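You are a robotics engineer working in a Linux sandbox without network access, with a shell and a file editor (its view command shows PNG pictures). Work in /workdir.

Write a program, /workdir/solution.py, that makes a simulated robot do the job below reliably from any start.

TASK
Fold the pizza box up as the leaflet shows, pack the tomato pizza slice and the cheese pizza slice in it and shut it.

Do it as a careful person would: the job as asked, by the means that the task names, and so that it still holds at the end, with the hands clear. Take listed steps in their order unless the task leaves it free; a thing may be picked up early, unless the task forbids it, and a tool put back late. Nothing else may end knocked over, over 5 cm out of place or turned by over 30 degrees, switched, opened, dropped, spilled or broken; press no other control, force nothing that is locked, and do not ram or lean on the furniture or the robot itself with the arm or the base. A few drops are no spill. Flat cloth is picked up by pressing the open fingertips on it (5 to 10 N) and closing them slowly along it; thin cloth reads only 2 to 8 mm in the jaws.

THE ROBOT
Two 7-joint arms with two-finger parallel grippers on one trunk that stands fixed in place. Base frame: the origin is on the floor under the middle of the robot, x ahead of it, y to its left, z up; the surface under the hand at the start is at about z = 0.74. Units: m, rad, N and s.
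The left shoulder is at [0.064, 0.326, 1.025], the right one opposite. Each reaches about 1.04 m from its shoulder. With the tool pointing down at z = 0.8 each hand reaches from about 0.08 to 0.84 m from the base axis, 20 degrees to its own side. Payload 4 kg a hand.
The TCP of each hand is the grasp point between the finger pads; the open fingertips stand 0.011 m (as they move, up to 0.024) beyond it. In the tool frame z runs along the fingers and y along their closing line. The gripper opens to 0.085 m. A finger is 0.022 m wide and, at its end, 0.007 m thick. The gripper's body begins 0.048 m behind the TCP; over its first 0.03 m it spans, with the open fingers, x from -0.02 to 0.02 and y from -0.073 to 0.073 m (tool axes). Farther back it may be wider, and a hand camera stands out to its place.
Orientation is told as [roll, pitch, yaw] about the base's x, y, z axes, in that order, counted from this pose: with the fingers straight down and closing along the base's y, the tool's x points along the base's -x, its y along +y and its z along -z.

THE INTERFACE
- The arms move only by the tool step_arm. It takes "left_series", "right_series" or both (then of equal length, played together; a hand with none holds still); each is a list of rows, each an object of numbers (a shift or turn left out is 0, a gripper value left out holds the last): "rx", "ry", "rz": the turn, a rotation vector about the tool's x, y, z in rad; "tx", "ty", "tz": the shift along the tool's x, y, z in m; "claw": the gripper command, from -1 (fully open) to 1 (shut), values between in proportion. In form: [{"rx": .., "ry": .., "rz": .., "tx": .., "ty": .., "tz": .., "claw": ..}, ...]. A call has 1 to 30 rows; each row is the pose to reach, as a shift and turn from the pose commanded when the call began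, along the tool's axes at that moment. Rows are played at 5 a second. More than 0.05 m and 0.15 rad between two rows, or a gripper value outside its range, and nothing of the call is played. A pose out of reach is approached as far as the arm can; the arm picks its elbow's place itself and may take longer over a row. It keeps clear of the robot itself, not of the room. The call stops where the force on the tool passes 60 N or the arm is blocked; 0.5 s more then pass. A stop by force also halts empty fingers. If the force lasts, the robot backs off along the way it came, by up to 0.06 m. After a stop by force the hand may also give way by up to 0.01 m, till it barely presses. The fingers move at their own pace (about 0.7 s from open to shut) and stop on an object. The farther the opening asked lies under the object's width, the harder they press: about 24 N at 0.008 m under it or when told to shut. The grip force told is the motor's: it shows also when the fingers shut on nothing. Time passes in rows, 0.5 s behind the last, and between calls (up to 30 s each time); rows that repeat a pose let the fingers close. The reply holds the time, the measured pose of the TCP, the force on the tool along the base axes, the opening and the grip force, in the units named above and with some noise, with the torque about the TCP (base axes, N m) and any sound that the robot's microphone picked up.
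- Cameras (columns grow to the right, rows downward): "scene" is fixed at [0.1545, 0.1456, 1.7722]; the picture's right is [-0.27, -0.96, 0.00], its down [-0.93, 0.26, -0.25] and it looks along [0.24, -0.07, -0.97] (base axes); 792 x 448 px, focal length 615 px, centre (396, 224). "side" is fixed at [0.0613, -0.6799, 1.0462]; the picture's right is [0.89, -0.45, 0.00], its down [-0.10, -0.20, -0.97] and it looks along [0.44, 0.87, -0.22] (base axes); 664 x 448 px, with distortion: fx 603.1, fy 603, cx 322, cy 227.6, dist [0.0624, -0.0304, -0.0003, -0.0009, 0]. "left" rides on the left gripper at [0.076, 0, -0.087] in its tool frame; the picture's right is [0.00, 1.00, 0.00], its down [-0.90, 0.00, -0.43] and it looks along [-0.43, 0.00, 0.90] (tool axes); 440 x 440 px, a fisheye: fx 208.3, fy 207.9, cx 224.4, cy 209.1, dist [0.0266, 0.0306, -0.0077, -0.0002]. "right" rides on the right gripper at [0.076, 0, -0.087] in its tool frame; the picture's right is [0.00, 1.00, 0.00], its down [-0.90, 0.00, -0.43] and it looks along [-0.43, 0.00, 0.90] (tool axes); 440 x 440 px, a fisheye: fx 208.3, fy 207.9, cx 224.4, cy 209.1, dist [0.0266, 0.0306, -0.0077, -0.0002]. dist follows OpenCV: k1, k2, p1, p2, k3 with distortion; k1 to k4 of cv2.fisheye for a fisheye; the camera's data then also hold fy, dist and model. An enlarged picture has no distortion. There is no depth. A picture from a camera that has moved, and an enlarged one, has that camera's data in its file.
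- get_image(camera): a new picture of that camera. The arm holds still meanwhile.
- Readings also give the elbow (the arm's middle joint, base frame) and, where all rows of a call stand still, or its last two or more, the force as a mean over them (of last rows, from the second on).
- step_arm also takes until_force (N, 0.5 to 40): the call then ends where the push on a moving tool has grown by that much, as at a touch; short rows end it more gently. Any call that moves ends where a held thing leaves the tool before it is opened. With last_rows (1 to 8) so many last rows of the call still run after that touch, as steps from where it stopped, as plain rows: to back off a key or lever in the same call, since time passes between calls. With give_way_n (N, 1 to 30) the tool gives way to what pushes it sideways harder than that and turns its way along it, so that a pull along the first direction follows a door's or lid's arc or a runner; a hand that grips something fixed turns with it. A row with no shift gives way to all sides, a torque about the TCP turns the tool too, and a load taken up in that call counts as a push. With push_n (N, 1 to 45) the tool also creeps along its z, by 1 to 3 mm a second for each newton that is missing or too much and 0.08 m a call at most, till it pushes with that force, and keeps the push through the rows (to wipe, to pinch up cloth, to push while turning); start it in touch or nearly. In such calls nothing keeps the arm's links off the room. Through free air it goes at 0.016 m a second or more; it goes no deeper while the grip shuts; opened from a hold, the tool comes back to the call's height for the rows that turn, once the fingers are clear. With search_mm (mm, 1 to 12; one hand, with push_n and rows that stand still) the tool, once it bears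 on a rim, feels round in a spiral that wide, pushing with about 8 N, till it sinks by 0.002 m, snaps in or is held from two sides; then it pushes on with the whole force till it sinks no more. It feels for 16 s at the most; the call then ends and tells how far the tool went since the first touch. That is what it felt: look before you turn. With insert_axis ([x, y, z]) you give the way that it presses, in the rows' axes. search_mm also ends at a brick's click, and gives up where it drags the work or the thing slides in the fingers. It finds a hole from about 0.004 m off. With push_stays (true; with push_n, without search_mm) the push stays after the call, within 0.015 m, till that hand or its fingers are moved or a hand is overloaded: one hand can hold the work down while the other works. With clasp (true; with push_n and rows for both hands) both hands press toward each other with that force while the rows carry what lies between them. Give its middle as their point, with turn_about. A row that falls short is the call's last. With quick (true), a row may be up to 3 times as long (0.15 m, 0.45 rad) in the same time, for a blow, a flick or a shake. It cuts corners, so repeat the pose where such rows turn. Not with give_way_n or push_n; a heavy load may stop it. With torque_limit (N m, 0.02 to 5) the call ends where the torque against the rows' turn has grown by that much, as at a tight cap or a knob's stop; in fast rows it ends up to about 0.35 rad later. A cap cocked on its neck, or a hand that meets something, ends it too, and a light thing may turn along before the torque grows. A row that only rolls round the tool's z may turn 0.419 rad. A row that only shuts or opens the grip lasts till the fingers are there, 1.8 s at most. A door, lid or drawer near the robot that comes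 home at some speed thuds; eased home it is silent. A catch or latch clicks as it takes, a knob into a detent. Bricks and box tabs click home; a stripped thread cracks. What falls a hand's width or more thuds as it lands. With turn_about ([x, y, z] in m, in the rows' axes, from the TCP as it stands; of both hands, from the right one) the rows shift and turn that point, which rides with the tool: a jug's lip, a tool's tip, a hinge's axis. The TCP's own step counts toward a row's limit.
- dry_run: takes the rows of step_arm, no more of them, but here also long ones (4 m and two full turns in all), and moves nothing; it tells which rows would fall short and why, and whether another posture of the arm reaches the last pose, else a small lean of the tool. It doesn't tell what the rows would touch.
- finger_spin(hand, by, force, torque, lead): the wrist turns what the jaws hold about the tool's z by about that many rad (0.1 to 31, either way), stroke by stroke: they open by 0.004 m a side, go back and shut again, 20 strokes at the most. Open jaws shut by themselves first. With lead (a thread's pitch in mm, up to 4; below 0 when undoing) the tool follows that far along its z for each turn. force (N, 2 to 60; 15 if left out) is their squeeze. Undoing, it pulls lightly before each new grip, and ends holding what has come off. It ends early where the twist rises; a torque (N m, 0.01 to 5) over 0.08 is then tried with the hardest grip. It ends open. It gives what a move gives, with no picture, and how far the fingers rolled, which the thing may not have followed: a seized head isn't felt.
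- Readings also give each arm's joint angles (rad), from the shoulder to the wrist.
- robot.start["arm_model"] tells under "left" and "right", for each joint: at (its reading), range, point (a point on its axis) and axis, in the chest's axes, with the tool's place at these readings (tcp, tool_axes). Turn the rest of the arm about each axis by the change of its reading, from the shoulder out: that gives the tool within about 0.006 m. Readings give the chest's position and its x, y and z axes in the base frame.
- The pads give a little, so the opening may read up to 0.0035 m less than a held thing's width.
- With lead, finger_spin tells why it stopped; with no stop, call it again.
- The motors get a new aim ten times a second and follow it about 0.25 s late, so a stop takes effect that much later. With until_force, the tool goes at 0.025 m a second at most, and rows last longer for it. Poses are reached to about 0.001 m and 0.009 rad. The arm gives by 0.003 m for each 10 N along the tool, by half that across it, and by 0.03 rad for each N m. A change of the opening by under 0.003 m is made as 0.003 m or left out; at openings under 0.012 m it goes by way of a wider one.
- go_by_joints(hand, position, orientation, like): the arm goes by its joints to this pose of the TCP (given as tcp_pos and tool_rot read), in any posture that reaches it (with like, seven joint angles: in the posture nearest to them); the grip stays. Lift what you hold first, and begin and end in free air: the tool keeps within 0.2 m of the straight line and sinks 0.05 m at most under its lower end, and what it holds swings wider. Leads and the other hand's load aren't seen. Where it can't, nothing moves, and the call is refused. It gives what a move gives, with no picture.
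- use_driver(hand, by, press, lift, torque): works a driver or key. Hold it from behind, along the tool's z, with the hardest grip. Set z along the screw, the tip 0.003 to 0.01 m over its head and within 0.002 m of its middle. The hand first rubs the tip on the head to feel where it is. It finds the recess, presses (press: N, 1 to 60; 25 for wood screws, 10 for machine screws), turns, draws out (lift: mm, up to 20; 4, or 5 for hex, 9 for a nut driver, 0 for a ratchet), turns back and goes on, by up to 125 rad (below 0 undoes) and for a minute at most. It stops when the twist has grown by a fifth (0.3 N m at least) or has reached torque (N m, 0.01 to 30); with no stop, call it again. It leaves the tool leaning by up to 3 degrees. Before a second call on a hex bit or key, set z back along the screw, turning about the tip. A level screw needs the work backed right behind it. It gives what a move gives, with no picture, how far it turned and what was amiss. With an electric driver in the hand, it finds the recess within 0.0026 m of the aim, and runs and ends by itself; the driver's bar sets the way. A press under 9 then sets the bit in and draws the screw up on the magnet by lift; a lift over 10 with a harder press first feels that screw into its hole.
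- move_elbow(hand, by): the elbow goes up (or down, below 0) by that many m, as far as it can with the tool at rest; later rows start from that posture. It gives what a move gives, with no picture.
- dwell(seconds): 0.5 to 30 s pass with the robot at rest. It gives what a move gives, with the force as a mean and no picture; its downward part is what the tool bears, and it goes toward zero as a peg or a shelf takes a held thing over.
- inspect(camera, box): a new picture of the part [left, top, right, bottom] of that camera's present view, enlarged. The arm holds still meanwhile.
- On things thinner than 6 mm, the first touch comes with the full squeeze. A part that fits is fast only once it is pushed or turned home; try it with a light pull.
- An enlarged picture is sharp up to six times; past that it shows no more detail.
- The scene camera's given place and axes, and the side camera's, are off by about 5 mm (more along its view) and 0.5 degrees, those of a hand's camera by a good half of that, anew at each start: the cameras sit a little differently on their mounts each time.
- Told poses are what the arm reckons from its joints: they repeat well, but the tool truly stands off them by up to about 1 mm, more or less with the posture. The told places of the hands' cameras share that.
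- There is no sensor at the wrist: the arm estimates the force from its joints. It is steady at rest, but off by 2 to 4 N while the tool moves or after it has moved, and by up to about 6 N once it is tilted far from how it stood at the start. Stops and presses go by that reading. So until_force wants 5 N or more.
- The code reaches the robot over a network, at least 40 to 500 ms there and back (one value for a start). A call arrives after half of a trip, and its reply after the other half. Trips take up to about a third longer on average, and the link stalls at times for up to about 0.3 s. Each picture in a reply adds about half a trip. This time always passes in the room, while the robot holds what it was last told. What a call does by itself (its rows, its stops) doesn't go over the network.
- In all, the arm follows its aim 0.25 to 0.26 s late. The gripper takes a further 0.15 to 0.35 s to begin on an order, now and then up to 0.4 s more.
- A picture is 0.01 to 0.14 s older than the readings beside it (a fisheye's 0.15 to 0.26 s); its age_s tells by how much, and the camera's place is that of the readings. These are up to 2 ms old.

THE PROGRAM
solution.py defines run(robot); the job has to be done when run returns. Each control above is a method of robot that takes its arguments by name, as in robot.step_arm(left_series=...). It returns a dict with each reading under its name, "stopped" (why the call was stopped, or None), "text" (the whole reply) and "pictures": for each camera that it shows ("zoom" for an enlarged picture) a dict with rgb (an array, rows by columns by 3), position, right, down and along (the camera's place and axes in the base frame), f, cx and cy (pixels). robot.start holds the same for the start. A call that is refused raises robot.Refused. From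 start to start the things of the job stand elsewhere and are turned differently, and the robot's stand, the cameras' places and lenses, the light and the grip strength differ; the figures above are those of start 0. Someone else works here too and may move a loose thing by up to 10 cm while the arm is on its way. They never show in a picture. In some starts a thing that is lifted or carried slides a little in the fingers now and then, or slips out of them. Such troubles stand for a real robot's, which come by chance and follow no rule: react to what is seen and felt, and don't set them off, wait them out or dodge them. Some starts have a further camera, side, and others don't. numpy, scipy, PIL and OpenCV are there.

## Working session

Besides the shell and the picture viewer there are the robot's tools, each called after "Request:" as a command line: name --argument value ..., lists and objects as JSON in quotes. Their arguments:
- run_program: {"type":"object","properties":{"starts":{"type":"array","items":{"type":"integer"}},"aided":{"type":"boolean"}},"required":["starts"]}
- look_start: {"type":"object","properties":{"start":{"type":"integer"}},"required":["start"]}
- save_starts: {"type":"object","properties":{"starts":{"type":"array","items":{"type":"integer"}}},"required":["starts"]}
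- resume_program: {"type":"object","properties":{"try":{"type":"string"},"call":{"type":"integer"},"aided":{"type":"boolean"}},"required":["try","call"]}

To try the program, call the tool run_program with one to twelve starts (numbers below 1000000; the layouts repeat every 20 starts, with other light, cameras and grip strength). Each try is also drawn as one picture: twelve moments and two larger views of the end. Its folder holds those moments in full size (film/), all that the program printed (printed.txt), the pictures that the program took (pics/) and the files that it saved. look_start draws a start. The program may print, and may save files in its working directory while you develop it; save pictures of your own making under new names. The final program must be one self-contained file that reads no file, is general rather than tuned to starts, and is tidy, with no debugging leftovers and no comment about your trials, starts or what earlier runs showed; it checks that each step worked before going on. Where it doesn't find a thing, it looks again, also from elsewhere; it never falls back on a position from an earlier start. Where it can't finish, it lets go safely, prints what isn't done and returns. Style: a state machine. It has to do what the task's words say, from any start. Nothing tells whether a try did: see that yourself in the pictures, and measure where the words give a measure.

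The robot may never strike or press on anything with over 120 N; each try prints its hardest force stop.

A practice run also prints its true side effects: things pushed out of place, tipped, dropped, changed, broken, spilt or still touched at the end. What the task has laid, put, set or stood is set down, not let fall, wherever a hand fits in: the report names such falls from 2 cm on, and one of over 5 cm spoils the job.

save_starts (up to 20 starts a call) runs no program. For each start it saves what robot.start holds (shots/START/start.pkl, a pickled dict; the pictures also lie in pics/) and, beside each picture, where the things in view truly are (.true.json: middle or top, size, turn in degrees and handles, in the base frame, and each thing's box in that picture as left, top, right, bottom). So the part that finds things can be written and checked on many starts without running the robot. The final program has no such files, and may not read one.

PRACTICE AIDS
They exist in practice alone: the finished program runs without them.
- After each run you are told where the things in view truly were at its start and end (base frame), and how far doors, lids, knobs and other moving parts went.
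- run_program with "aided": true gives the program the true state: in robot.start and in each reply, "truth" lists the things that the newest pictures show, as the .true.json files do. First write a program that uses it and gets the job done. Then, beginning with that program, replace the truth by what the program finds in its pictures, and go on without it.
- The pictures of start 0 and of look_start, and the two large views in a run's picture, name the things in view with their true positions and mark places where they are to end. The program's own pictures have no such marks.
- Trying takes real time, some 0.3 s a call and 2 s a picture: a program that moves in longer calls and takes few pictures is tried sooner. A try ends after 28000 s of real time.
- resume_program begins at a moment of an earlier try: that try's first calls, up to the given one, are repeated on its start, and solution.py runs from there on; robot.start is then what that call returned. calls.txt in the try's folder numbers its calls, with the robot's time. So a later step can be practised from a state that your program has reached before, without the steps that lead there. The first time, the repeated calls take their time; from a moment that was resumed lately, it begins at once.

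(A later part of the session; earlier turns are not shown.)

```bash
cd /workdir; mkdir -p w; python3 -c "
import pickle,numpy as np,cv2
ims=[]
for s in range(20):
    d=pickle.load(open(f'shots/{s}/start.pkl','rb'))
    p=d['pictures']['scene']
    im=cv2.resize(p['rgb'],(660,373))
    cv2.putText(im,str(s),(5,30),0,1,(0,255,0),2)
    ims.append(im)
    print(s,list(d['pictures']),p['rgb'].shape,p['position'],p['along'],p['f'],p.get('dist'),d['left_tcp_pos'],d['right_tcp_pos'],d['left_tool_rot'],d['chest position'])
ims.append(ims[0]*0)
for k in range(2):
  g=ims[k*12:k*12+12]
  while len(g)<12:g.append(ims[0]*0)
  cv2.imwrite(f'w/all{k}.png',np.vstack([np.hstack(g[i*3:i*3+3]) for i in range(4)])[:,:,::-1])
"
cat > solution.py <<'E'
def run(robot):
    import numpy as np
    print(robot.start['text'])
    r=robot.inspect(camera='scene',box=[230,0,520,160])
    print(r['text'])
    r=robot.inspect(camera='scene',box=[130,150,460,330])
    r=robot.inspect(camera='side',box=[350,100,630,350])
    r=robot.inspect(camera='side',box=[180,220,430,350])
E
```

```text
0 ['scene', 'right', 'left', 'side'] (448, 792, 3) [0.1545 0.1456 1.7722] [ 0.2441 -0.0695 -0.9673] 615.4 None [0.4678, 0.276, 1.0528] [0.5327, -0.107, 1.0101] [0.0, 0.0, 0.0] [0.0, 0.0, 1.0248]
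1 ['scene', 'right', 'left', 'side'] (448, 792, 3) [0.1358 0.1166 1.7011] [ 0.3535  0.005  -0.9354] 552.8 None [0.5029, 0.2055, 1.0425] [0.4305, -0.1614, 1.0739] [0.0, 0.0, 0.0] [-0.0, 0.0003, 1.025]
2 ['scene', 'right', 'left', 'side'] (448, 792, 3) [ 0.1897 -0.0546  1.7543] [ 0.2306  0.0406 -0.9722] 485.6 None [0.4995, 0.2139, 1.0323] [0.4607, -0.2898, 1.0585] [0.0, 0.002, -0.003] [0.0001, -0.0, 1.025]
3 ['scene', 'right', 'left', 'side'] (448, 792, 3) [0.1528 0.0171 1.7415] [ 0.2076  0.1346 -0.9689] 416.5 None [0.4996, 0.3785, 1.0617] [0.5304, -0.1164, 1.0133] [0.0, 0.002, 0.0] [-0.0001, 0.0001, 1.0248]
4 ['scene', 'right', 'left', 'side'] (448, 792, 3) [ 0.3246 -0.1083  1.7693] [ 0.0908  0.2093 -0.9736] 459.6 None [0.4895, 0.2354, 0.9811] [0.5111, -0.1846, 1.0386] [0.0, -0.002, 0.0] [0.0, 0.0001, 1.0248]
5 ['scene', 'right', 'left', 'side'] (448, 792, 3) [0.4471 0.0159 1.7945] [ 0.0354  0.1256 -0.9915] 446.3 None [0.5034, 0.3572, 1.0222] [0.5342, -0.0982, 0.974] [0.002, 0.0, -0.004] [0.0002, -0.0001, 1.0247]
6 ['scene', 'right', 'left', 'side'] (448, 792, 3) [0.2959 0.0791 1.7959] [ 0.099   0.0079 -0.9951] 471.3 None [0.4794, 0.2554, 1.0007] [0.5108, -0.1861, 1.0356] [0.0, 0.0, 0.0] [-0.0, -0.0001, 1.0248]
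7 ['scene', 'right', 'left', 'side'] (448, 792, 3) [ 0.3758 -0.0243  1.8098] [ 0.0019  0.0357 -0.9994] 546.3 None [0.435, 0.1488, 1.0637] [0.4933, -0.2283, 1.0107] [0.0, 0.0, 0.002] [-0.0001, 0.0001, 1.0248]
8 ['scene', 'right', 'left', 'side'] (448, 792, 3) [0.1991 0.2083 1.7562] [ 0.2478 -0.0571 -0.9671] 591.7 None [0.4867, 0.3292, 1.0454] [0.4531, -0.0786, 1.0354] [0.0, 0.0, 0.0] [-0.0, -0.0, 1.0248]
9 ['scene', 'right', 'left', 'side'] (448, 792, 3) [0.3008 0.0535 1.8007] [ 0.0591  0.072  -0.9957] 455.4 None [0.5007, 0.2123, 1.0217] [0.5026, -0.2073, 1.0558] [0.0, 0.0, 0.002] [-0.0002, 0.0001, 1.025]
10 ['scene', 'right', 'left', 'side'] (448, 792, 3) [ 0.2059 -0.1523  1.7358] [ 0.2192  0.1684 -0.961 ] 416.8 None [0.5431, 0.3136, 0.9937] [0.5206, -0.1543, 1.0075] [0.003, 0.0, -0.002] [-0.0002, 0.0003, 1.0248]
11 ['scene', 'right', 'left', 'side'] (448, 792, 3) [ 0.1974 -0.0126  1.7709] [ 0.2108  0.1403 -0.9674] 536.9 None [0.5003, 0.2133, 1.0397] [0.5091, -0.1905, 0.9805] [-0.002, -0.002, 0.0] [0.0, 0.0001, 1.0249]
12 ['scene', 'right', 'left', 'side'] (448, 792, 3) [0.3529 0.0033 1.7943] [ 0.0185  0.0429 -0.9989] 562.8 None [0.5151, 0.1728, 1.0447] [0.509, -0.1906, 1.0307] [0.002, -0.002, 0.0] [0.0, -0.0001, 1.0249]
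13 ['scene', 'right', 'left', 'side'] (448, 792, 3) [0.1579 0.1385 1.7598] [ 0.3152  0.0599 -0.9471] 615.4 None [0.5105, 0.3642, 1.0151] [0.4491, -0.0973, 1.0806] [0.0, 0.0, 0.0] [-0.0001, 0.0002, 1.0247]
14 ['scene', 'right', 'left', 'side'] (448, 792, 3) [0.0603 0.0964 1.7148] [ 0.4022 -0.0261 -0.9152] 615.4 None [0.4874, 0.2402, 1.0491] [0.5151, -0.2631, 0.9728] [0.0, 0.0, 0.0] [-0.0, -0.0, 1.0248]
15 ['scene', 'right', 'left', 'side'] (448, 792, 3) [0.1967 0.1196 1.7534] [ 0.2375  0.087  -0.9675] 511.1 None [0.4716, 0.2703, 1.0591] [0.4542, -0.071, 1.0561] [0.0, 0.0, 0.002] [0.0002, -0.0001, 1.0248]
16 ['scene', 'right', 'left', 'side'] (448, 792, 3) [ 0.2077 -0.0403  1.7328] [ 0.1973  0.1265 -0.9722] 443.3 None [0.5115, 0.3464, 1.0197] [0.5133, -0.1784, 1.0445] [0.0, -0.002, 0.0] [0.0001, 0.0, 1.0248]
17 ['scene', 'right', 'left', 'side'] (448, 792, 3) [ 7.850e-02 -1.000e-03  1.735e+00] [ 0.3179  0.0878 -0.944 ] 562.9 None [0.4326, 0.1557, 1.0685] [0.4204, -0.1881, 1.0777] [0.0, 0.0, 0.003] [0.0, -0.0002, 1.0248]
18 ['scene', 'right', 'left', 'side'] (448, 792, 3) [0.5007 0.0693 1.7769] [-0.1037  0.0446 -0.9936] 456.1 None [0.5037, 0.3744, 0.9977] [0.4543, -0.0679, 1.0754] [0.0, -0.002, 0.0] [0.0001, 0.0, 1.0249]
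19 ['scene', 'right', 'left', 'side'] (448, 792, 3) [ 0.1823 -0.101   1.7071] [ 0.1935  0.2544 -0.9475] 439.9 None [0.5145, 0.3596, 1.0524] [0.4485, -0.1038, 1.0311] [0.002, -0.002, 0.0] [-0.0001, 0.0, 1.0247]
```

View /workdir/w/all0.png

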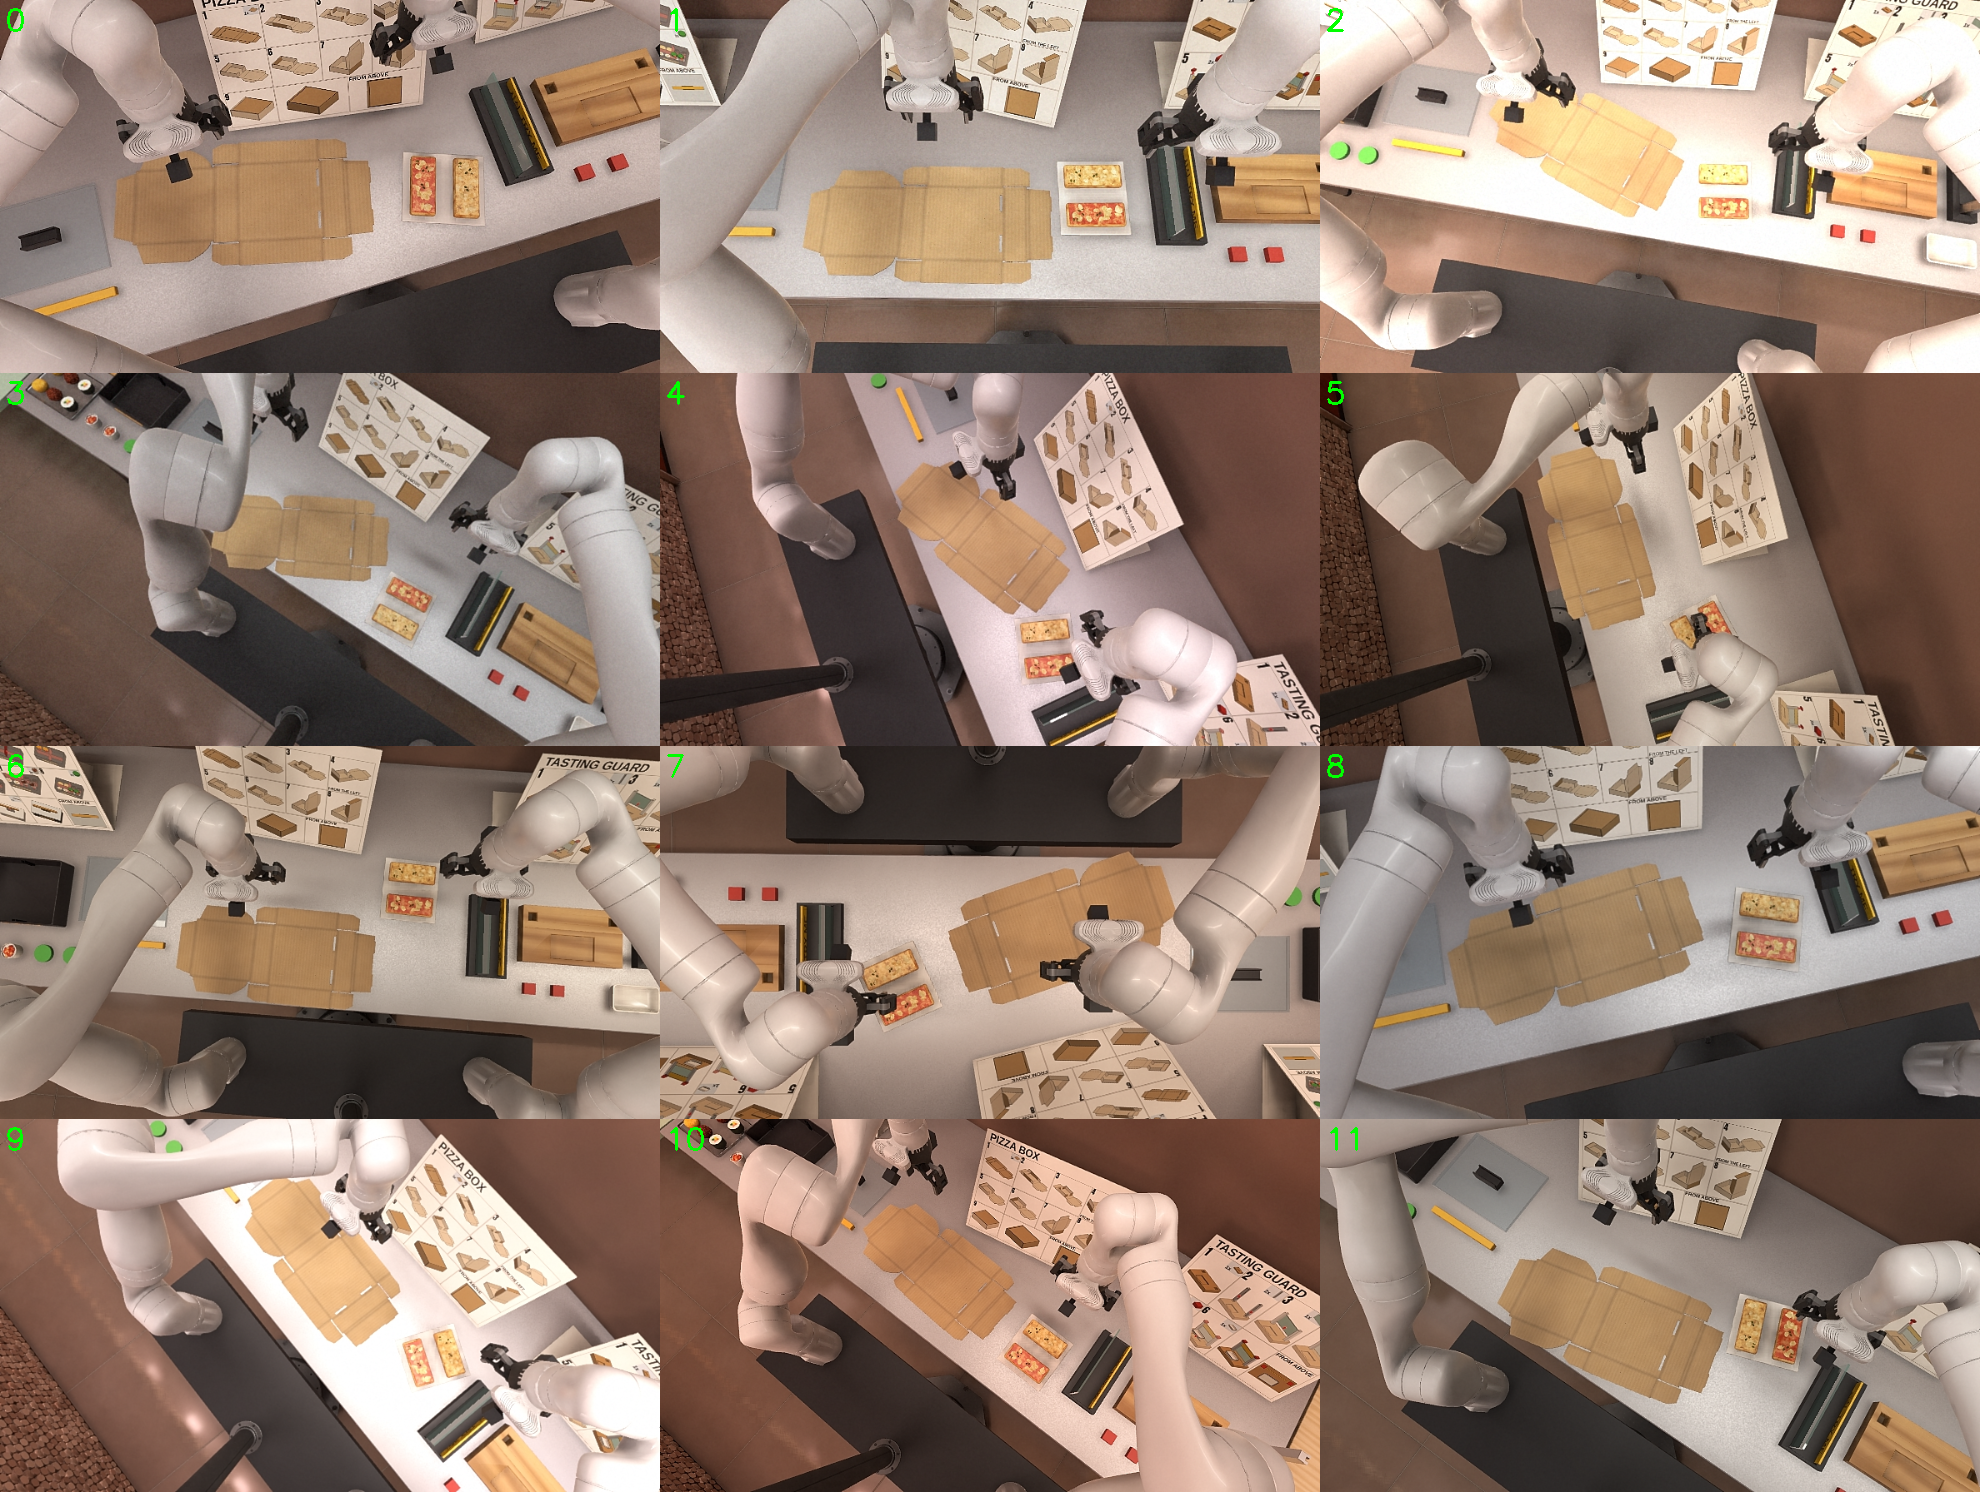

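View /workdir/w/all1.png

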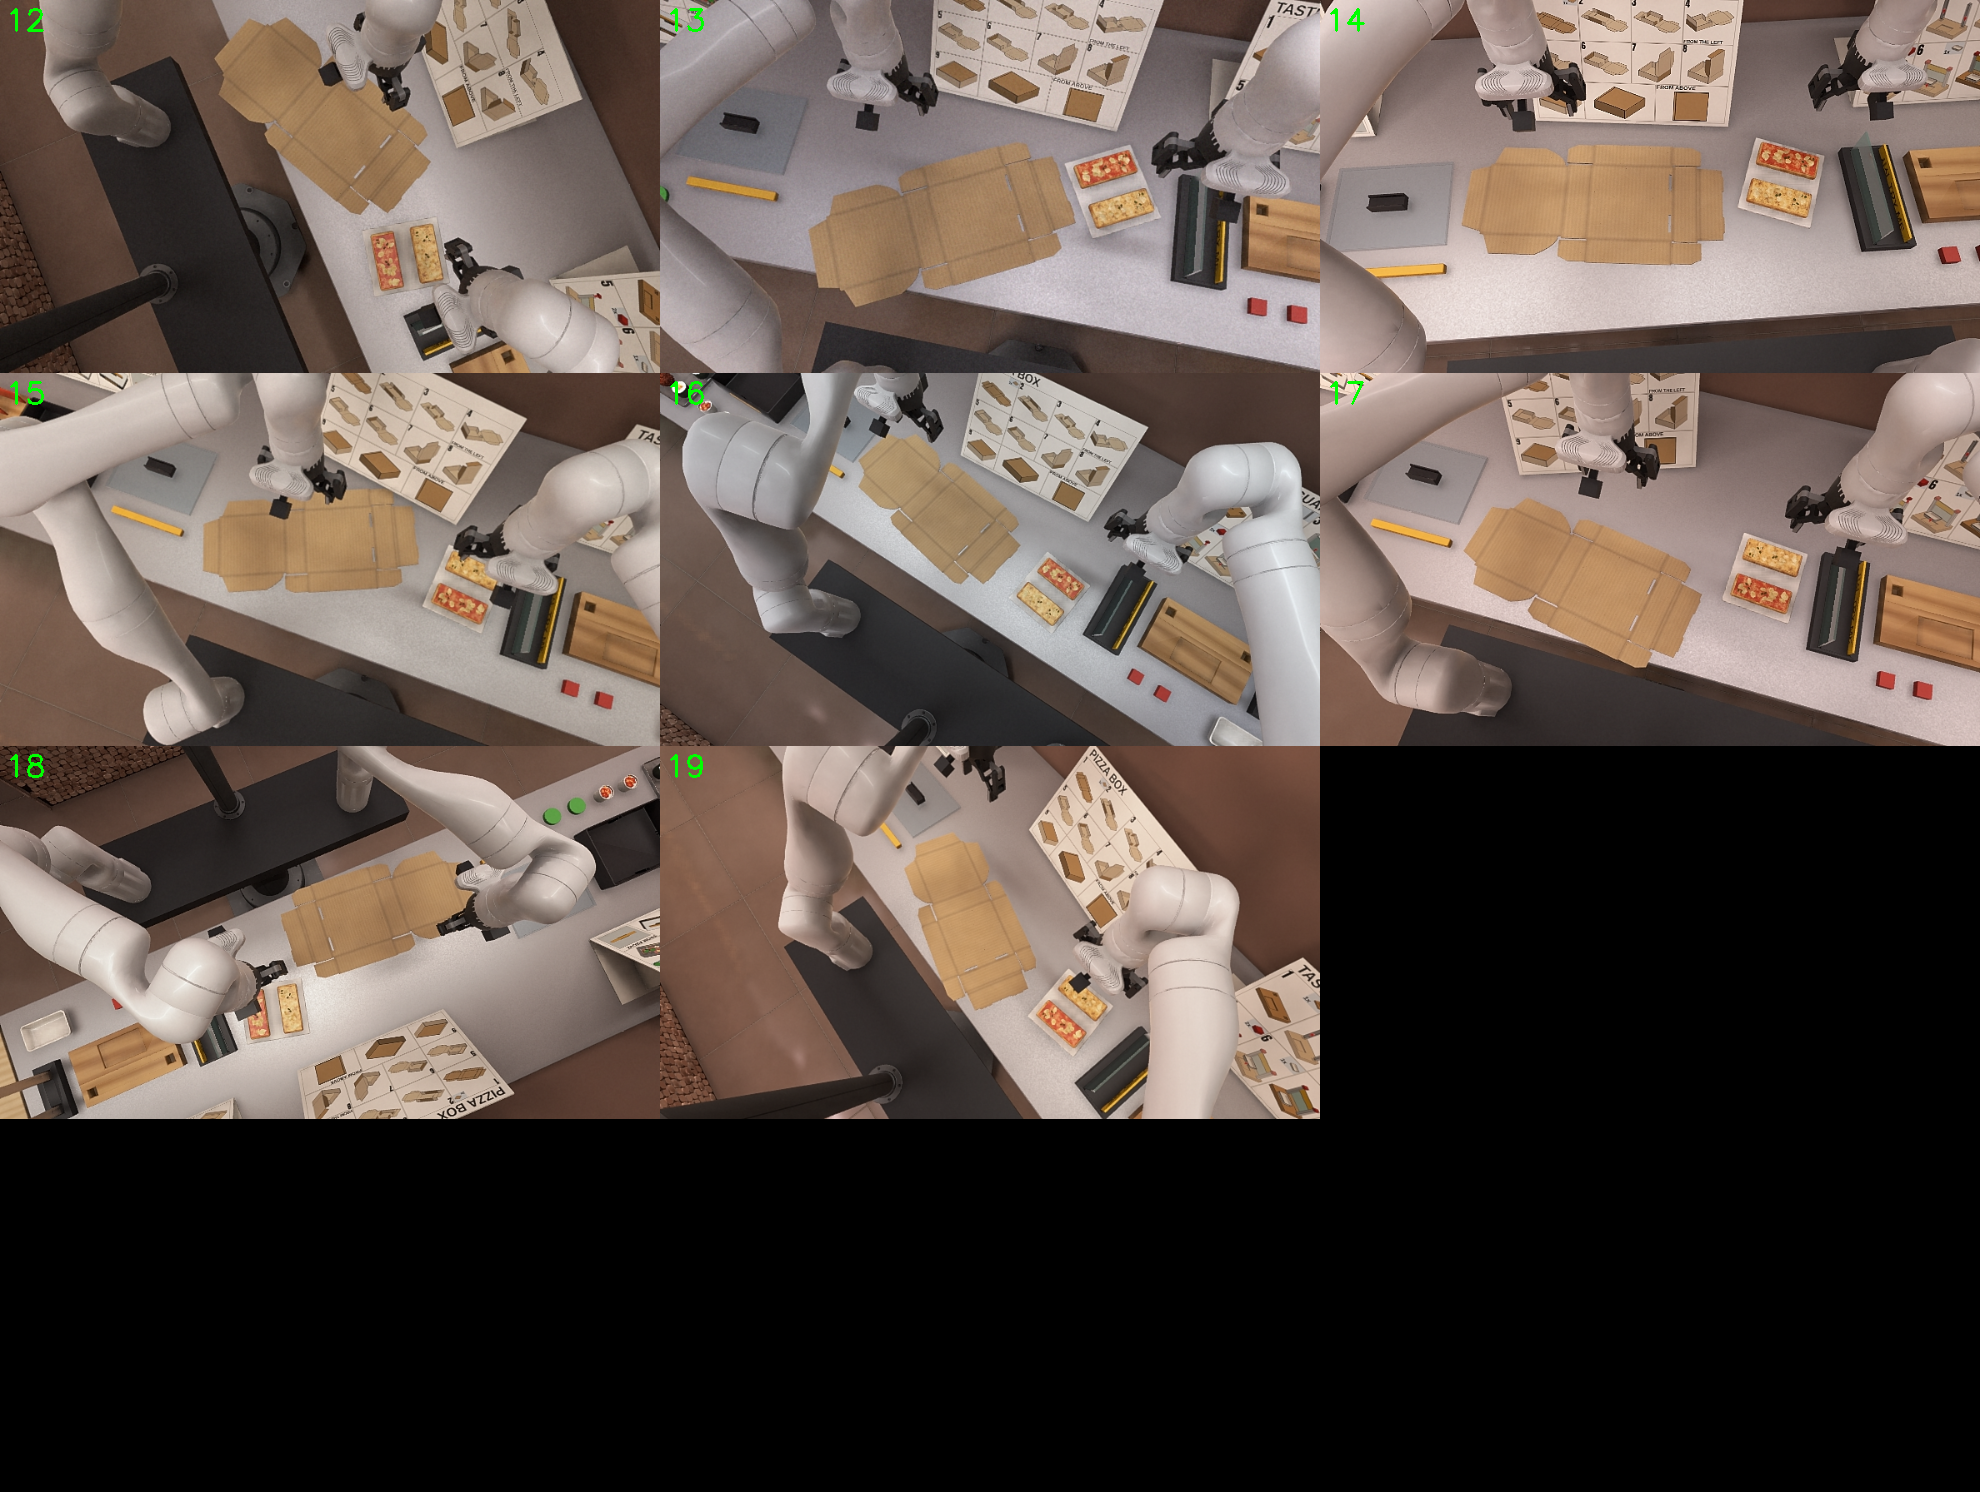

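```bash
cd /workdir; cat > solution.py <<'E'
def run(robot):
    import numpy as np
    # raise right hand a bit away
    r=robot.step_arm(right_series=[dict(tx=0.02*i,ty=-0.02*i,tz=-0.012*i) for i in range(1,9)],left_series=[dict(tx=0.0*i,ty=0.03*i,tz=-0.012*i) for i in range(1,9)])
    print(r['text'])
    print(list(r), list(r['pictures']))
    r=robot.inspect(camera='scene',box=[230,0,520,160])
    print(r['text'])
    print({k:v for k,v in r['pictures']['zoom'].items() if k!='rgb'}, r['pictures']['zoom']['rgb'].shape)
    r=robot.inspect(camera='scene',box=[230,0,380,80])
    r=robot.inspect(camera='scene',box=[370,0,520,80])
    r=robot.inspect(camera='scene',box=[230,50,380,130])
    r=robot.inspect(camera='scene',box=[370,40,520,120])
    r=robot.inspect(camera='scene',box=[130,150,460,330])
    r=robot.inspect(camera='scene',box=[330,160,460,250])
    r=robot.inspect(camera='scene',box=[130,160,300,260])
    r=robot.inspect(camera='side',box=[350,100,630,350])
    r=robot.inspect(camera='side',box=[180,220,430,350])
E
```

```text
(no output)
```

Request:
run_program --starts '[0]' --aided true

```text
start 0: the program ran to its end; ended at 8 s after 11 calls; force stops 0; side effects: none; picture: runs/002_start0/film.png
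truly, at the start (base frame, m): pizza box middle [0.419, 0.177, 0.741], turned -14.0 degrees; tomato pizza slice middle [0.361, -0.112, 0.757], turned -110.0 degrees; pizza box inside top [0.419, 0.179, 0.743], turned -14.0 degrees; cheese pizza slice middle [0.331, -0.195, 0.757], turned -110.0 degrees; leaflet middle [0.661, 0.019, 0.873], turned -98.0 degrees; clear pane middle [0.423, -0.3, 0.794], turned 0.0 degrees; pizza box right front ear middle [0.495, 0.043, 0.741], turned to -0.0 degrees (shut 90.0, open 0.0); pizza box back wall middle [0.445, 0.285, 0.741], turned to -0.0 degrees (shut 90.0, open 0.0); pizza box right back ear middle [0.547, 0.259, 0.741], turned to 0.0 degrees (shut 90.0, open 0.0); pizza board middle [0.346, -0.154, 0.744], turned 160.0 degrees; pizza box lid middle [0.47, 0.387, 0.741], turned to -0.0 degrees (shut 90.0, open 0.0); pizza box inner wall middle [0.38, 0.017, 0.741], turned to 0.0 degrees (shut 90.0, open 0.0); pizza box left back ear middle [0.343, 0.309, 0.741], turned to 0.0 degrees (shut 90.0, open 0.0); pizza box right lid wing middle [0.564, 0.368, 0.741], turned to 0.0 degrees (shut 90.0, open 0.0); pizza box right side middle [0.522, 0.152, 0.741], turned to 0.0 degrees (shut 90.0, open 0.0); pizza box wall top middle [0.386, 0.043, 0.741], turned to 0.0 degrees (shut 90.0, open 0.0)
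truly, at the end (base frame, m): pizza box middle [0.419, 0.177, 0.741], turned -14.0 degrees; tomato pizza slice middle [0.361, -0.112, 0.757], turned -110.0 degrees; pizza box inside top [0.419, 0.179, 0.743], turned -14.0 degrees; cheese pizza slice middle [0.331, -0.195, 0.757], turned -110.0 degrees; clear pane middle [0.423, -0.3, 0.794], turned 0.0 degrees; yellow sign middle [0.423, -0.36, 0.765], turned 0.0 degrees; pane holder middle [0.423, -0.33, 0.752], turned 0.0 degrees; pizza board middle [0.346, -0.154, 0.744], turned 160.0 degrees; post cap middle [0.293, -0.445, 0.748], turned -90.0 degrees; pizza box lid flap middle [0.494, 0.485, 0.741], turned to 0.0 degrees (shut 90.0, open 0.0); lunch box lid middle [0.473, 0.652, 0.757], turned -90.0 degrees; pizza box lid middle [0.47, 0.387, 0.741], turned to -0.0 degrees (shut 90.0, open 0.0); pizza box left lid wing middle [0.378, 0.413, 0.741], turned to 0.0 degrees (shut 90.0, open 0.0); chopstick case middle [0.333, 0.625, 0.749], turned -90.0 degrees; pizza box right lid wing middle [0.564, 0.368, 0.741], turned to 0.0 degrees (shut 90.0, open 0.0); post cap middle [0.293, -0.52, 0.748], turned -90.0 degrees
truly, parts that move: pizza box right front ear turns from 90 (shut) to 0 (open) degrees: -0 at the start, -0 to -0 on the way, -0 at the end; pizza box back wall turns from 90 (shut) to 0 (open) degrees: -0 at the start, -0 to -0 on the way, -0 at the end; pizza box right back ear turns from 90 (shut) to 0 (open) degrees: 0 at the start, 0 to 0 on the way, 0 at the end; pizza box lid turns from 90 (shut) to 0 (open) degrees: -0 at the start, -0 to -0 on the way, -0 at the end; pizza box inner wall turns from 90 (shut) to 0 (open) degrees: 0 at the start, 0 to 0 on the way, 0 at the end; pizza box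 left back ear turns from 90 (shut) to 0 (open) degrees: 0 at the start, 0 to 0 on the way, 0 at the end; pizza box right lid wing turns from 90 (shut) to 0 (open) degrees: 0 at the start, 0 to 0 on the way, 0 at the end; pizza box right side turns from 90 (shut) to 0 (open) degrees: 0 at the start, 0 to 0 on the way, 0 at the end
time: 2.5
left_tcp_pos: [0.4673, 0.5163, 1.1489]
left_tool_rot: [-0.002, 0.0, 0.0]
left_wrist_force: [0.3, -1.1, 0.6]
left_ft_torque: [0.04, 0.14, -0.1]
left_opening: 0.0851
left_gripper_force: 0.1
left_joint angles: [2.009, -0.81, 1.342, 1.157, 0.894, 2.012, 2.866]
left_elbow: [0.1971, 0.5979, 1.319]
right_tcp_pos: [0.3731, -0.2664, 1.1063]
right_tool_rot: [0.002, -0.002, 0.0]
right_wrist_force: [0.1, 1.8, -2.0]
right_ft_torque: [-0.34, 0.05, -0.04]
right_opening: 0.0851
right_gripper_force: 0.0
right_joint angles: [-0.387, 0.037, -0.602, 1.635, 0.019, 1.475, 2.927]
right_elbow: [0.0681, -0.3402, 1.445]
left joints allow a turn about the tool's z of: [0.175, -6.283]
right joints allow a turn about the tool's z of: [5.934, 0.0]
chest position: [0.0, 0.0, 1.0248]
chest axes: [[1.0, 0.0, 0.0], [0.0, 1.0, 0.0], [0.0, 0.0, 1.0]]
['stopped', 'text', 'time', 'left_tcp_pos', 'left_tool_rot', 'left_wrist_force', 'left_ft_torque', 'left_opening', 'left_gripper_force', 'left_joint angles', 'left_elbow', 'right_tcp_pos', 'right_tool_rot', 'right_wrist_force', 'right_ft_torque', 'right_opening', 'right_gripper_force', 'right_joint angles', 'right_elbow', "left joints allow a turn about the tool's z of", "right joints allow a turn about the tool's z of", 'chest position', 'chest axes', 'truth', 'pictures'] []
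2.73 times; it has an f, cx and cy of its own
{'position': array([0.1545, 0.1456, 1.7722]), 'right': array([-0.2736, -0.9618,  0.    ]), 'down': array([-0.9303,  0.2647, -0.2538]), 'along': array([ 0.2441, -0.0695, -0.9673]), 'f': 1680.8, 'cx': 453.4, 'cy': 611.8, 'age_s': 0.028} (448, 792, 3)
```

```bash
cd /workdir; ls -R runs/002_start0; cat runs/002_start0/calls.txt; ls runs; cd runs/002_start0/pics; python3 -c "
import cv2,glob,numpy as np
f=sorted(glob.glob('*zoom*.png'));print(f)
im=[cv2.imread(x) for x in f]
print([i.shape for i in im])
cv2.imwrite('/workdir/w/a.png',np.vstack([np.hstack(im[1:3]),np.hstack(im[3:5])]))
cv2.imwrite('/workdir/w/b.png',np.vstack([np.hstack([im[0],im[5]]),np.hstack(im[6:8])]))
"
```

```text
runs/002_start0:
calls.txt
film
film.png
pics
printed.txt
solution.py

runs/002_start0/film:
00_0s.png
01_0s.png
02_0s.png
03_5s.png
04_5s.png
05_5s.png
06_5s.png
07_5s.png
08_5s.png
09_8s.png
10_8s.png
11_8s.png

runs/002_start0/pics:
000_left.json
000_left.png
000_right.json
000_right.png
000_scene.json
000_scene.png
000_side.json
000_side.png
002_zoom.json
002_zoom.png
003_zoom.json
003_zoom.png
004_zoom.json
004_zoom.png
005_zoom.json
005_zoom.png
006_zoom.json
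006_zoom.png
007_zoom.json
007_zoom.png
009_zoom.json
009_zoom.png
010_zoom.json
010_zoom.png
011_zoom.json
011_zoom.png
012_zoom.json
012_zoom.png
1 2.5 s step_arm
2 3.0 s inspect
3 3.5 s inspect
4 4.0 s inspect
5 4.5 s inspect
6 4.9 s inspect
7 5.4 s inspect
8 5.9 s inspect
9 6.5 s inspect
10 7.0 s inspect
11 7.5 s inspect
002_start0
['002_zoom.png', '003_zoom.png', '004_zoom.png', '005_zoom.png', '006_zoom.png', '007_zoom.png', '009_zoom.png', '010_zoom.png', '011_zoom.png', '012_zoom.png']
[(448, 792, 3), (448, 792, 3), (448, 792, 3), (448, 792, 3), (448, 792, 3), (448, 792, 3), (448, 792, 3), (448, 792, 3), (447, 664, 3), (447, 664, 3)]
```

View /workdir/w/a.png

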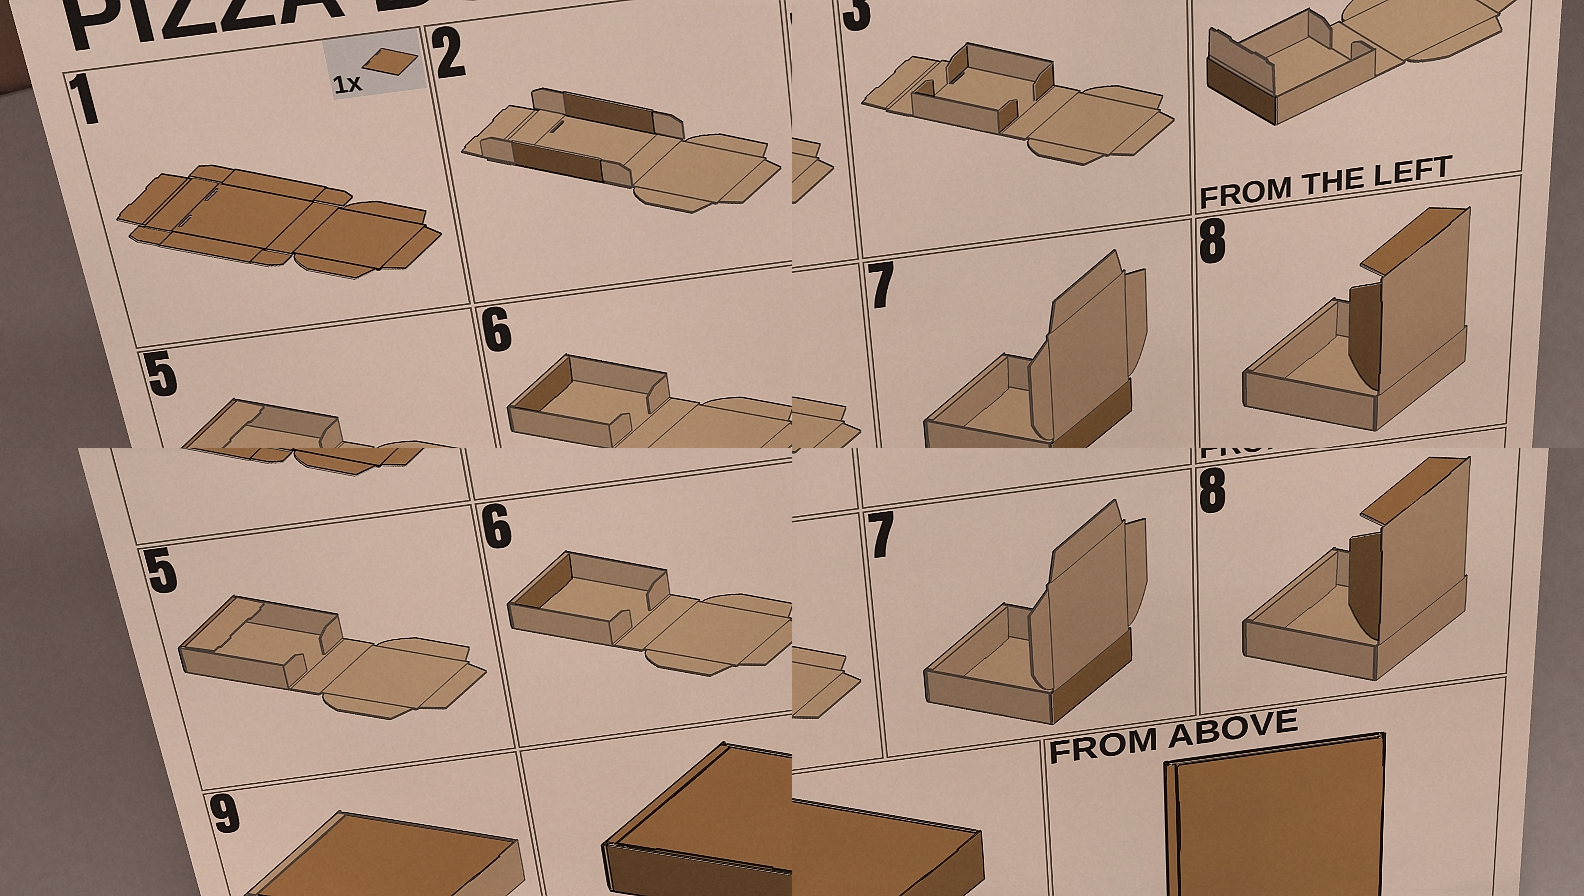

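View /workdir/w/b.png

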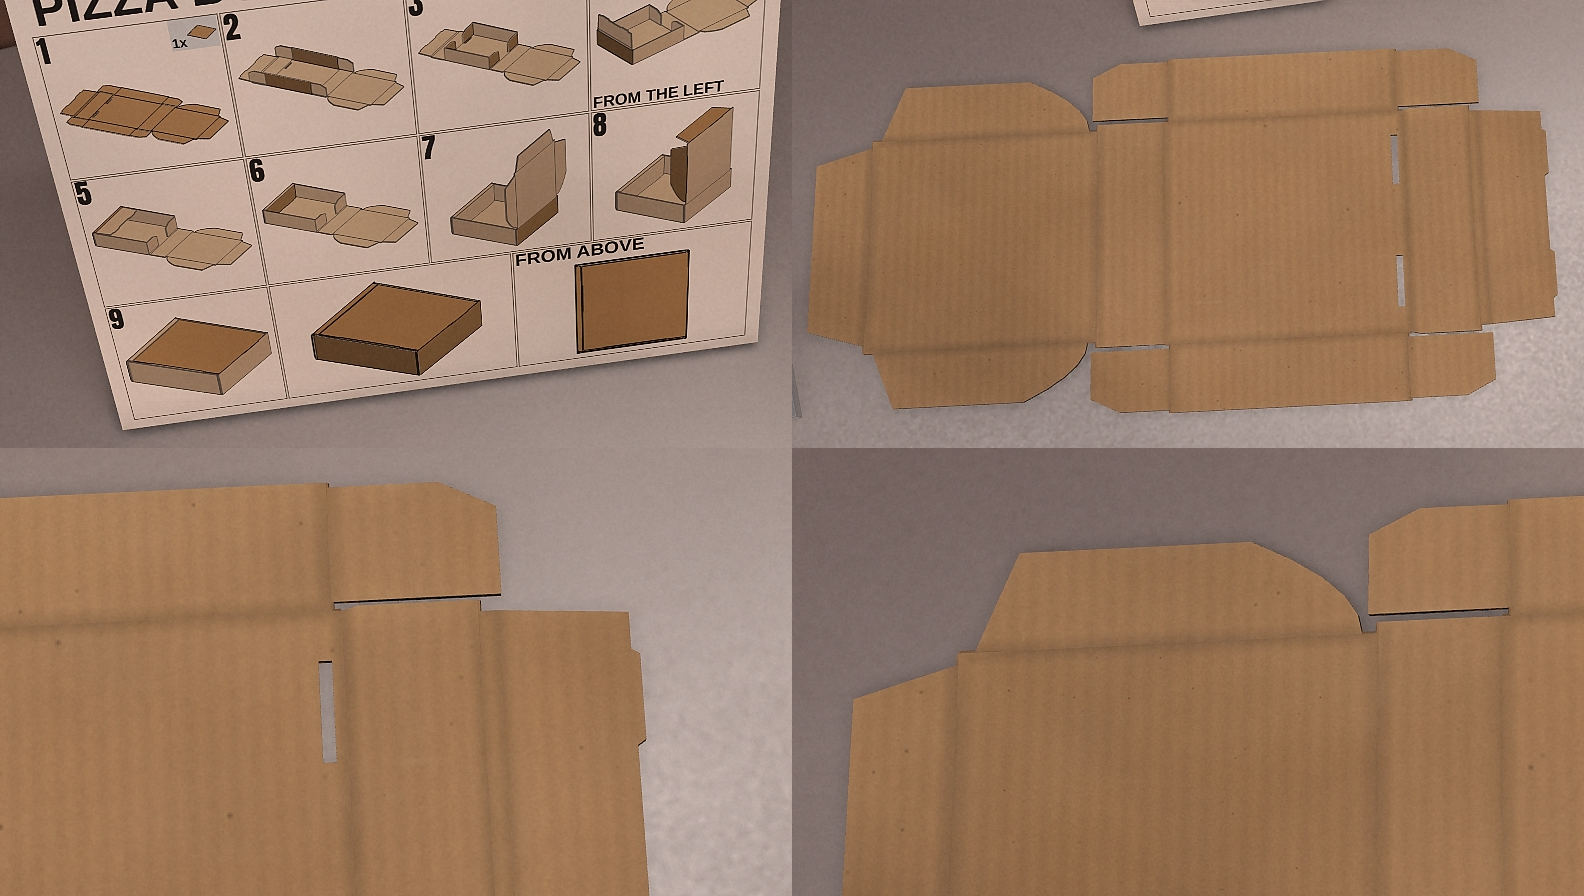

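```bash
cd /workdir; cat > w/geo.py <<'E'
import json,numpy as np,collections
acc=collections.defaultdict(lambda:collections.defaultdict(list))
for s in range(20):
    names={}
    for c in ['scene','left','right','side']:
        d=json.load(open(f'shots/{s}/pics/000_{c}.true.json'))
        for e in d['things']: names[e['name']]=e
    b=names['pizza box']; c=np.array(b['centre'])
    # refine yaw
    a=np.radians(b['yaw'])
    far=[names[n] for n in ('pizza box lid flap','pizza box lid') if n in names]
    if far:
        v=np.array(far[0]['centre'])-c; a=np.arctan2(v[1],v[0])-np.pi/2
    R=np.array([[np.cos(a),-np.sin(a),0],[np.sin(a),np.cos(a),0],[0,0,1]])
    for n,e in names.items():
        if n.startswith('pizza box '):
            for k in('centre','pivot','top'):
                if k in e: acc[n][k].append(R.T@(np.array(e[k])-c))
            if 'handles' in e: acc[n]['h'].append(R.T@(np.array(e['handles'][0])-c))
            if 'axis' in e: acc[n]['axis'].append(R.T@np.array(e['axis'])/1000)
np.set_printoptions(precision=1,suppress=True)
for n in sorted(acc):
    print(n,{k:(np.mean(v,0)*1000) for k,v in acc[n].items()},len(list(acc[n].values())[0]), np.std(list(acc[n].values())[0],0)*1000)
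E
python3 w/geo.py; cat runs/002_start0/pics/007_zoom.json
```

```text
pizza box back wall {'centre': array([  0. , 110.8,   0. ]), 'pivot': array([-0. , 86.6,  0. ]), 'axis': array([ 1., -0.,  0.])} 19 [0.6 0.4 0. ]
pizza box front wall {'centre': array([  -0.1, -110.7,    0. ]), 'pivot': array([  0. , -86.5,   0. ]), 'axis': array([-1.,  0.,  0.])} 11 [0.7 0.4 0. ]
pizza box inner wall {'centre': array([  -0.2, -164.8,    0. ]), 'pivot': array([  -0.1, -141.2,    0. ]), 'h': array([  -0.1, -180.7,    0. ]), 'axis': array([-1., -0.,  0.])} 12 [0.7 0.4 0. ]
pizza box inside {'top': array([0. , 1.8, 2. ])} 20 [0.4 0.4 0. ]
pizza box left back ear {'centre': array([-105.3,  110.1,    0. ]), 'pivot': array([-106.2,   83.1,    0. ]), 'h': array([-95.6, 130.6,   0. ]), 'axis': array([ 1., -0.,  0.])} 10 [0.3 0.4 0. ]
pizza box left front ear {'centre': array([-106., -112.,    0.]), 'pivot': array([-106.3,  -82.9,    0. ]), 'h': array([ -96. , -134.7,    0. ]), 'axis': array([-1.,  0.,  0.])} 2 [0.3 0.6 0. ]
pizza box left lid wing {'centre': array([-95.6, 219.5,   0. ]), 'pivot': array([-77.1, 216.6,   0. ]), 'h': array([-109. ,  230.6,    0. ]), 'axis': array([0., 1., 0.])} 6 [0.3 0.6 0. ]
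pizza box left side {'centre': array([-105.6,   -0.2,    0. ]), 'pivot': array([-81.5,  -0.4,   0. ]), 'axis': array([0., 1., 0.])} 6 [0.5 0.5 0. ]
pizza box lid {'centre': array([  0. , 216.2,   0. ]), 'pivot': array([  0.1, 134.7,   0. ]), 'axis': array([ 1., -0.,  0.])} 13 [0.1 0.4 0. ]
pizza box lid flap {'centre': array([  0. , 317.6,   0. ]), 'pivot': array([  0.1, 298. ,   0. ]), 'h': array([  0.3, 329.9,   0. ]), 'axis': array([1., 0., 0.])} 3 [0.  0.2 0. ]
pizza box right back ear {'centre': array([105.5, 110.3,   0. ]), 'pivot': array([106.2,  83.2,   0. ]), 'h': array([101.2, 130.7,   0. ]), 'axis': array([ 1., -0.,  0.])} 20 [0.6 0.7 0. ]
pizza box right front ear {'centre': array([ 105.4, -112.4,    0. ]), 'pivot': array([106.2, -83.3,   0. ]), 'h': array([ 101.4, -135.4,    0. ]), 'axis': array([-1.,  0.,  0.])} 13 [0.6 0.6 0. ]
pizza box right lid wing {'centre': array([ 95.9, 219.4,   0. ]), 'pivot': array([ 77.2, 216.2,   0. ]), 'h': array([109.3, 230.3,   0. ]), 'axis': array([-0., -1.,  0.])} 17 [0.9 0.4 0. ]
pizza box right side {'centre': array([105.6,   0. ,   0. ]), 'pivot': array([81.5,  0.1,  0. ]), 'axis': array([-0., -1.,  0.])} 18 [0.4 0.6 0. ]
pizza box wall top {'centre': array([  -0.4, -138. ,    0. ]), 'pivot': array([  -0.3, -134.6,    0. ]), 'axis': array([-1.,  0.,  0.])} 11 [0.7 0.3 0. ]
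{"position": [0.1545, 0.1456, 1.7722], "right": [-0.2736, -0.9618, 0.0], "down": [-0.9303, 0.2647, -0.2538], "along": [0.2441, -0.0695, -0.9673], "f": 1477.0, "cx": 638.4, "cy": 185.6, "age_s": 0.035}
```

View /workdir/runs/002_start0/film.png

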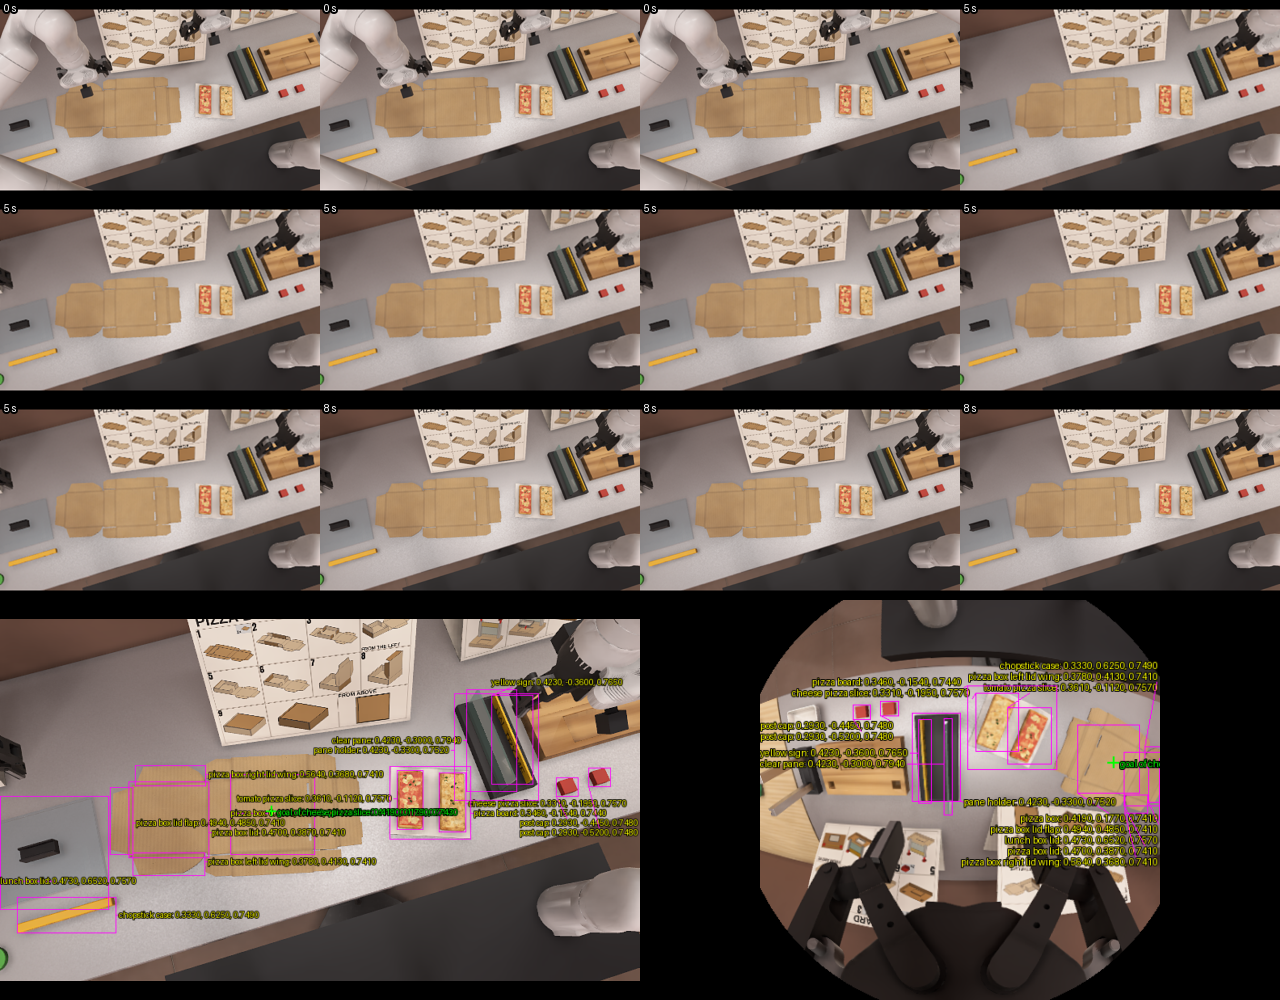

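```bash
cd /workdir; cat > w/util.py <<'E'
import json,numpy as np,cv2
def load(p):
    c=json.load(open(p.replace('.png','.json')))
    c={k:(np.array(v) if isinstance(v,list) else v) for k,v in c.items()}
    c['rgb']=cv2.imread(p)[:,:,::-1].copy()
    return c
def project(c,P):
    d=np.asarray(P,float)-c['position']
    x,y,z=d@c['right'],d@c['down'],d@c['along']
    z=np.maximum(z,1e-6)
    a,b=x/z,y/z
    m=c.get('model')
    if m=='fisheye':
        r=np.hypot(a,b)+1e-12;t=np.arctan(r);k=c['dist']
        s=t*(1+k[0]*t**2+k[1]*t**4+k[2]*t**6+k[3]*t**8)/r
        a,b=a*s,b*s
    elif m=='radial':
        k=c['dist'];r2=a*a+b*b;s=1+k[0]*r2+k[1]*r2**2+k[4]*r2**3
        a,b=a*s+2*k[2]*a*b+k[3]*(r2+2*a*a),b*s+k[2]*(r2+2*b*b)+2*k[3]*a*b
    return np.stack([c['f']*a+c['cx'],c.get('fy',c['f'])*b+c['cy']],-1)
def rect(c,o,yaw,xr,yr,res,z=0.743):
    # rows: x from xr[1] down to xr[0]; cols: y from yr[1] down
    X,Y=np.meshgrid(np.arange(xr[1],xr[0],-res),np.arange(yr[1],yr[0],-res),indexing='ij')
    cs,sn=np.cos(yaw),np.sin(yaw)
    P=np.stack([o[0]+cs*X-sn*Y,o[1]+sn*X+cs*Y,X*0+z],-1)
    uv=project(c,P).astype(np.float32)
    return cv2.remap(c['rgb'],uv[...,0],uv[...,1],cv2.INTER_CUBIC)
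E
cat > w/t1.py <<'E'
import sys;sys.path.insert(0,'w')
from util import *
c=load('runs/002_start0/pics/007_zoom.png')
im=rect(c,[0.419,0.177],np.radians(-13.7),(-.16,.16),(-.21,.36),0.0003)
for v in range(-150,160,10):
    r=int(round((160-v)/0.3)); cv2.line(im,(0,r),(20 if v%50 else 2000,r),(0,0,255),1); cv2.putText(im,str(v),(22,r),0,.4,(0,0,0))
for v in range(-200,360,10):
    r=int(round((360-v)/0.3)); cv2.line(im,(r,0),(r,20 if v%50 else 2000),(0,0,255),1); cv2.putText(im,str(v),(r-10,32),0,.35,(0,0,0))
cv2.imwrite('w/a.png',im[:,:,::-1])
E
python3 w/t1.py
```

```text
(no output)
```

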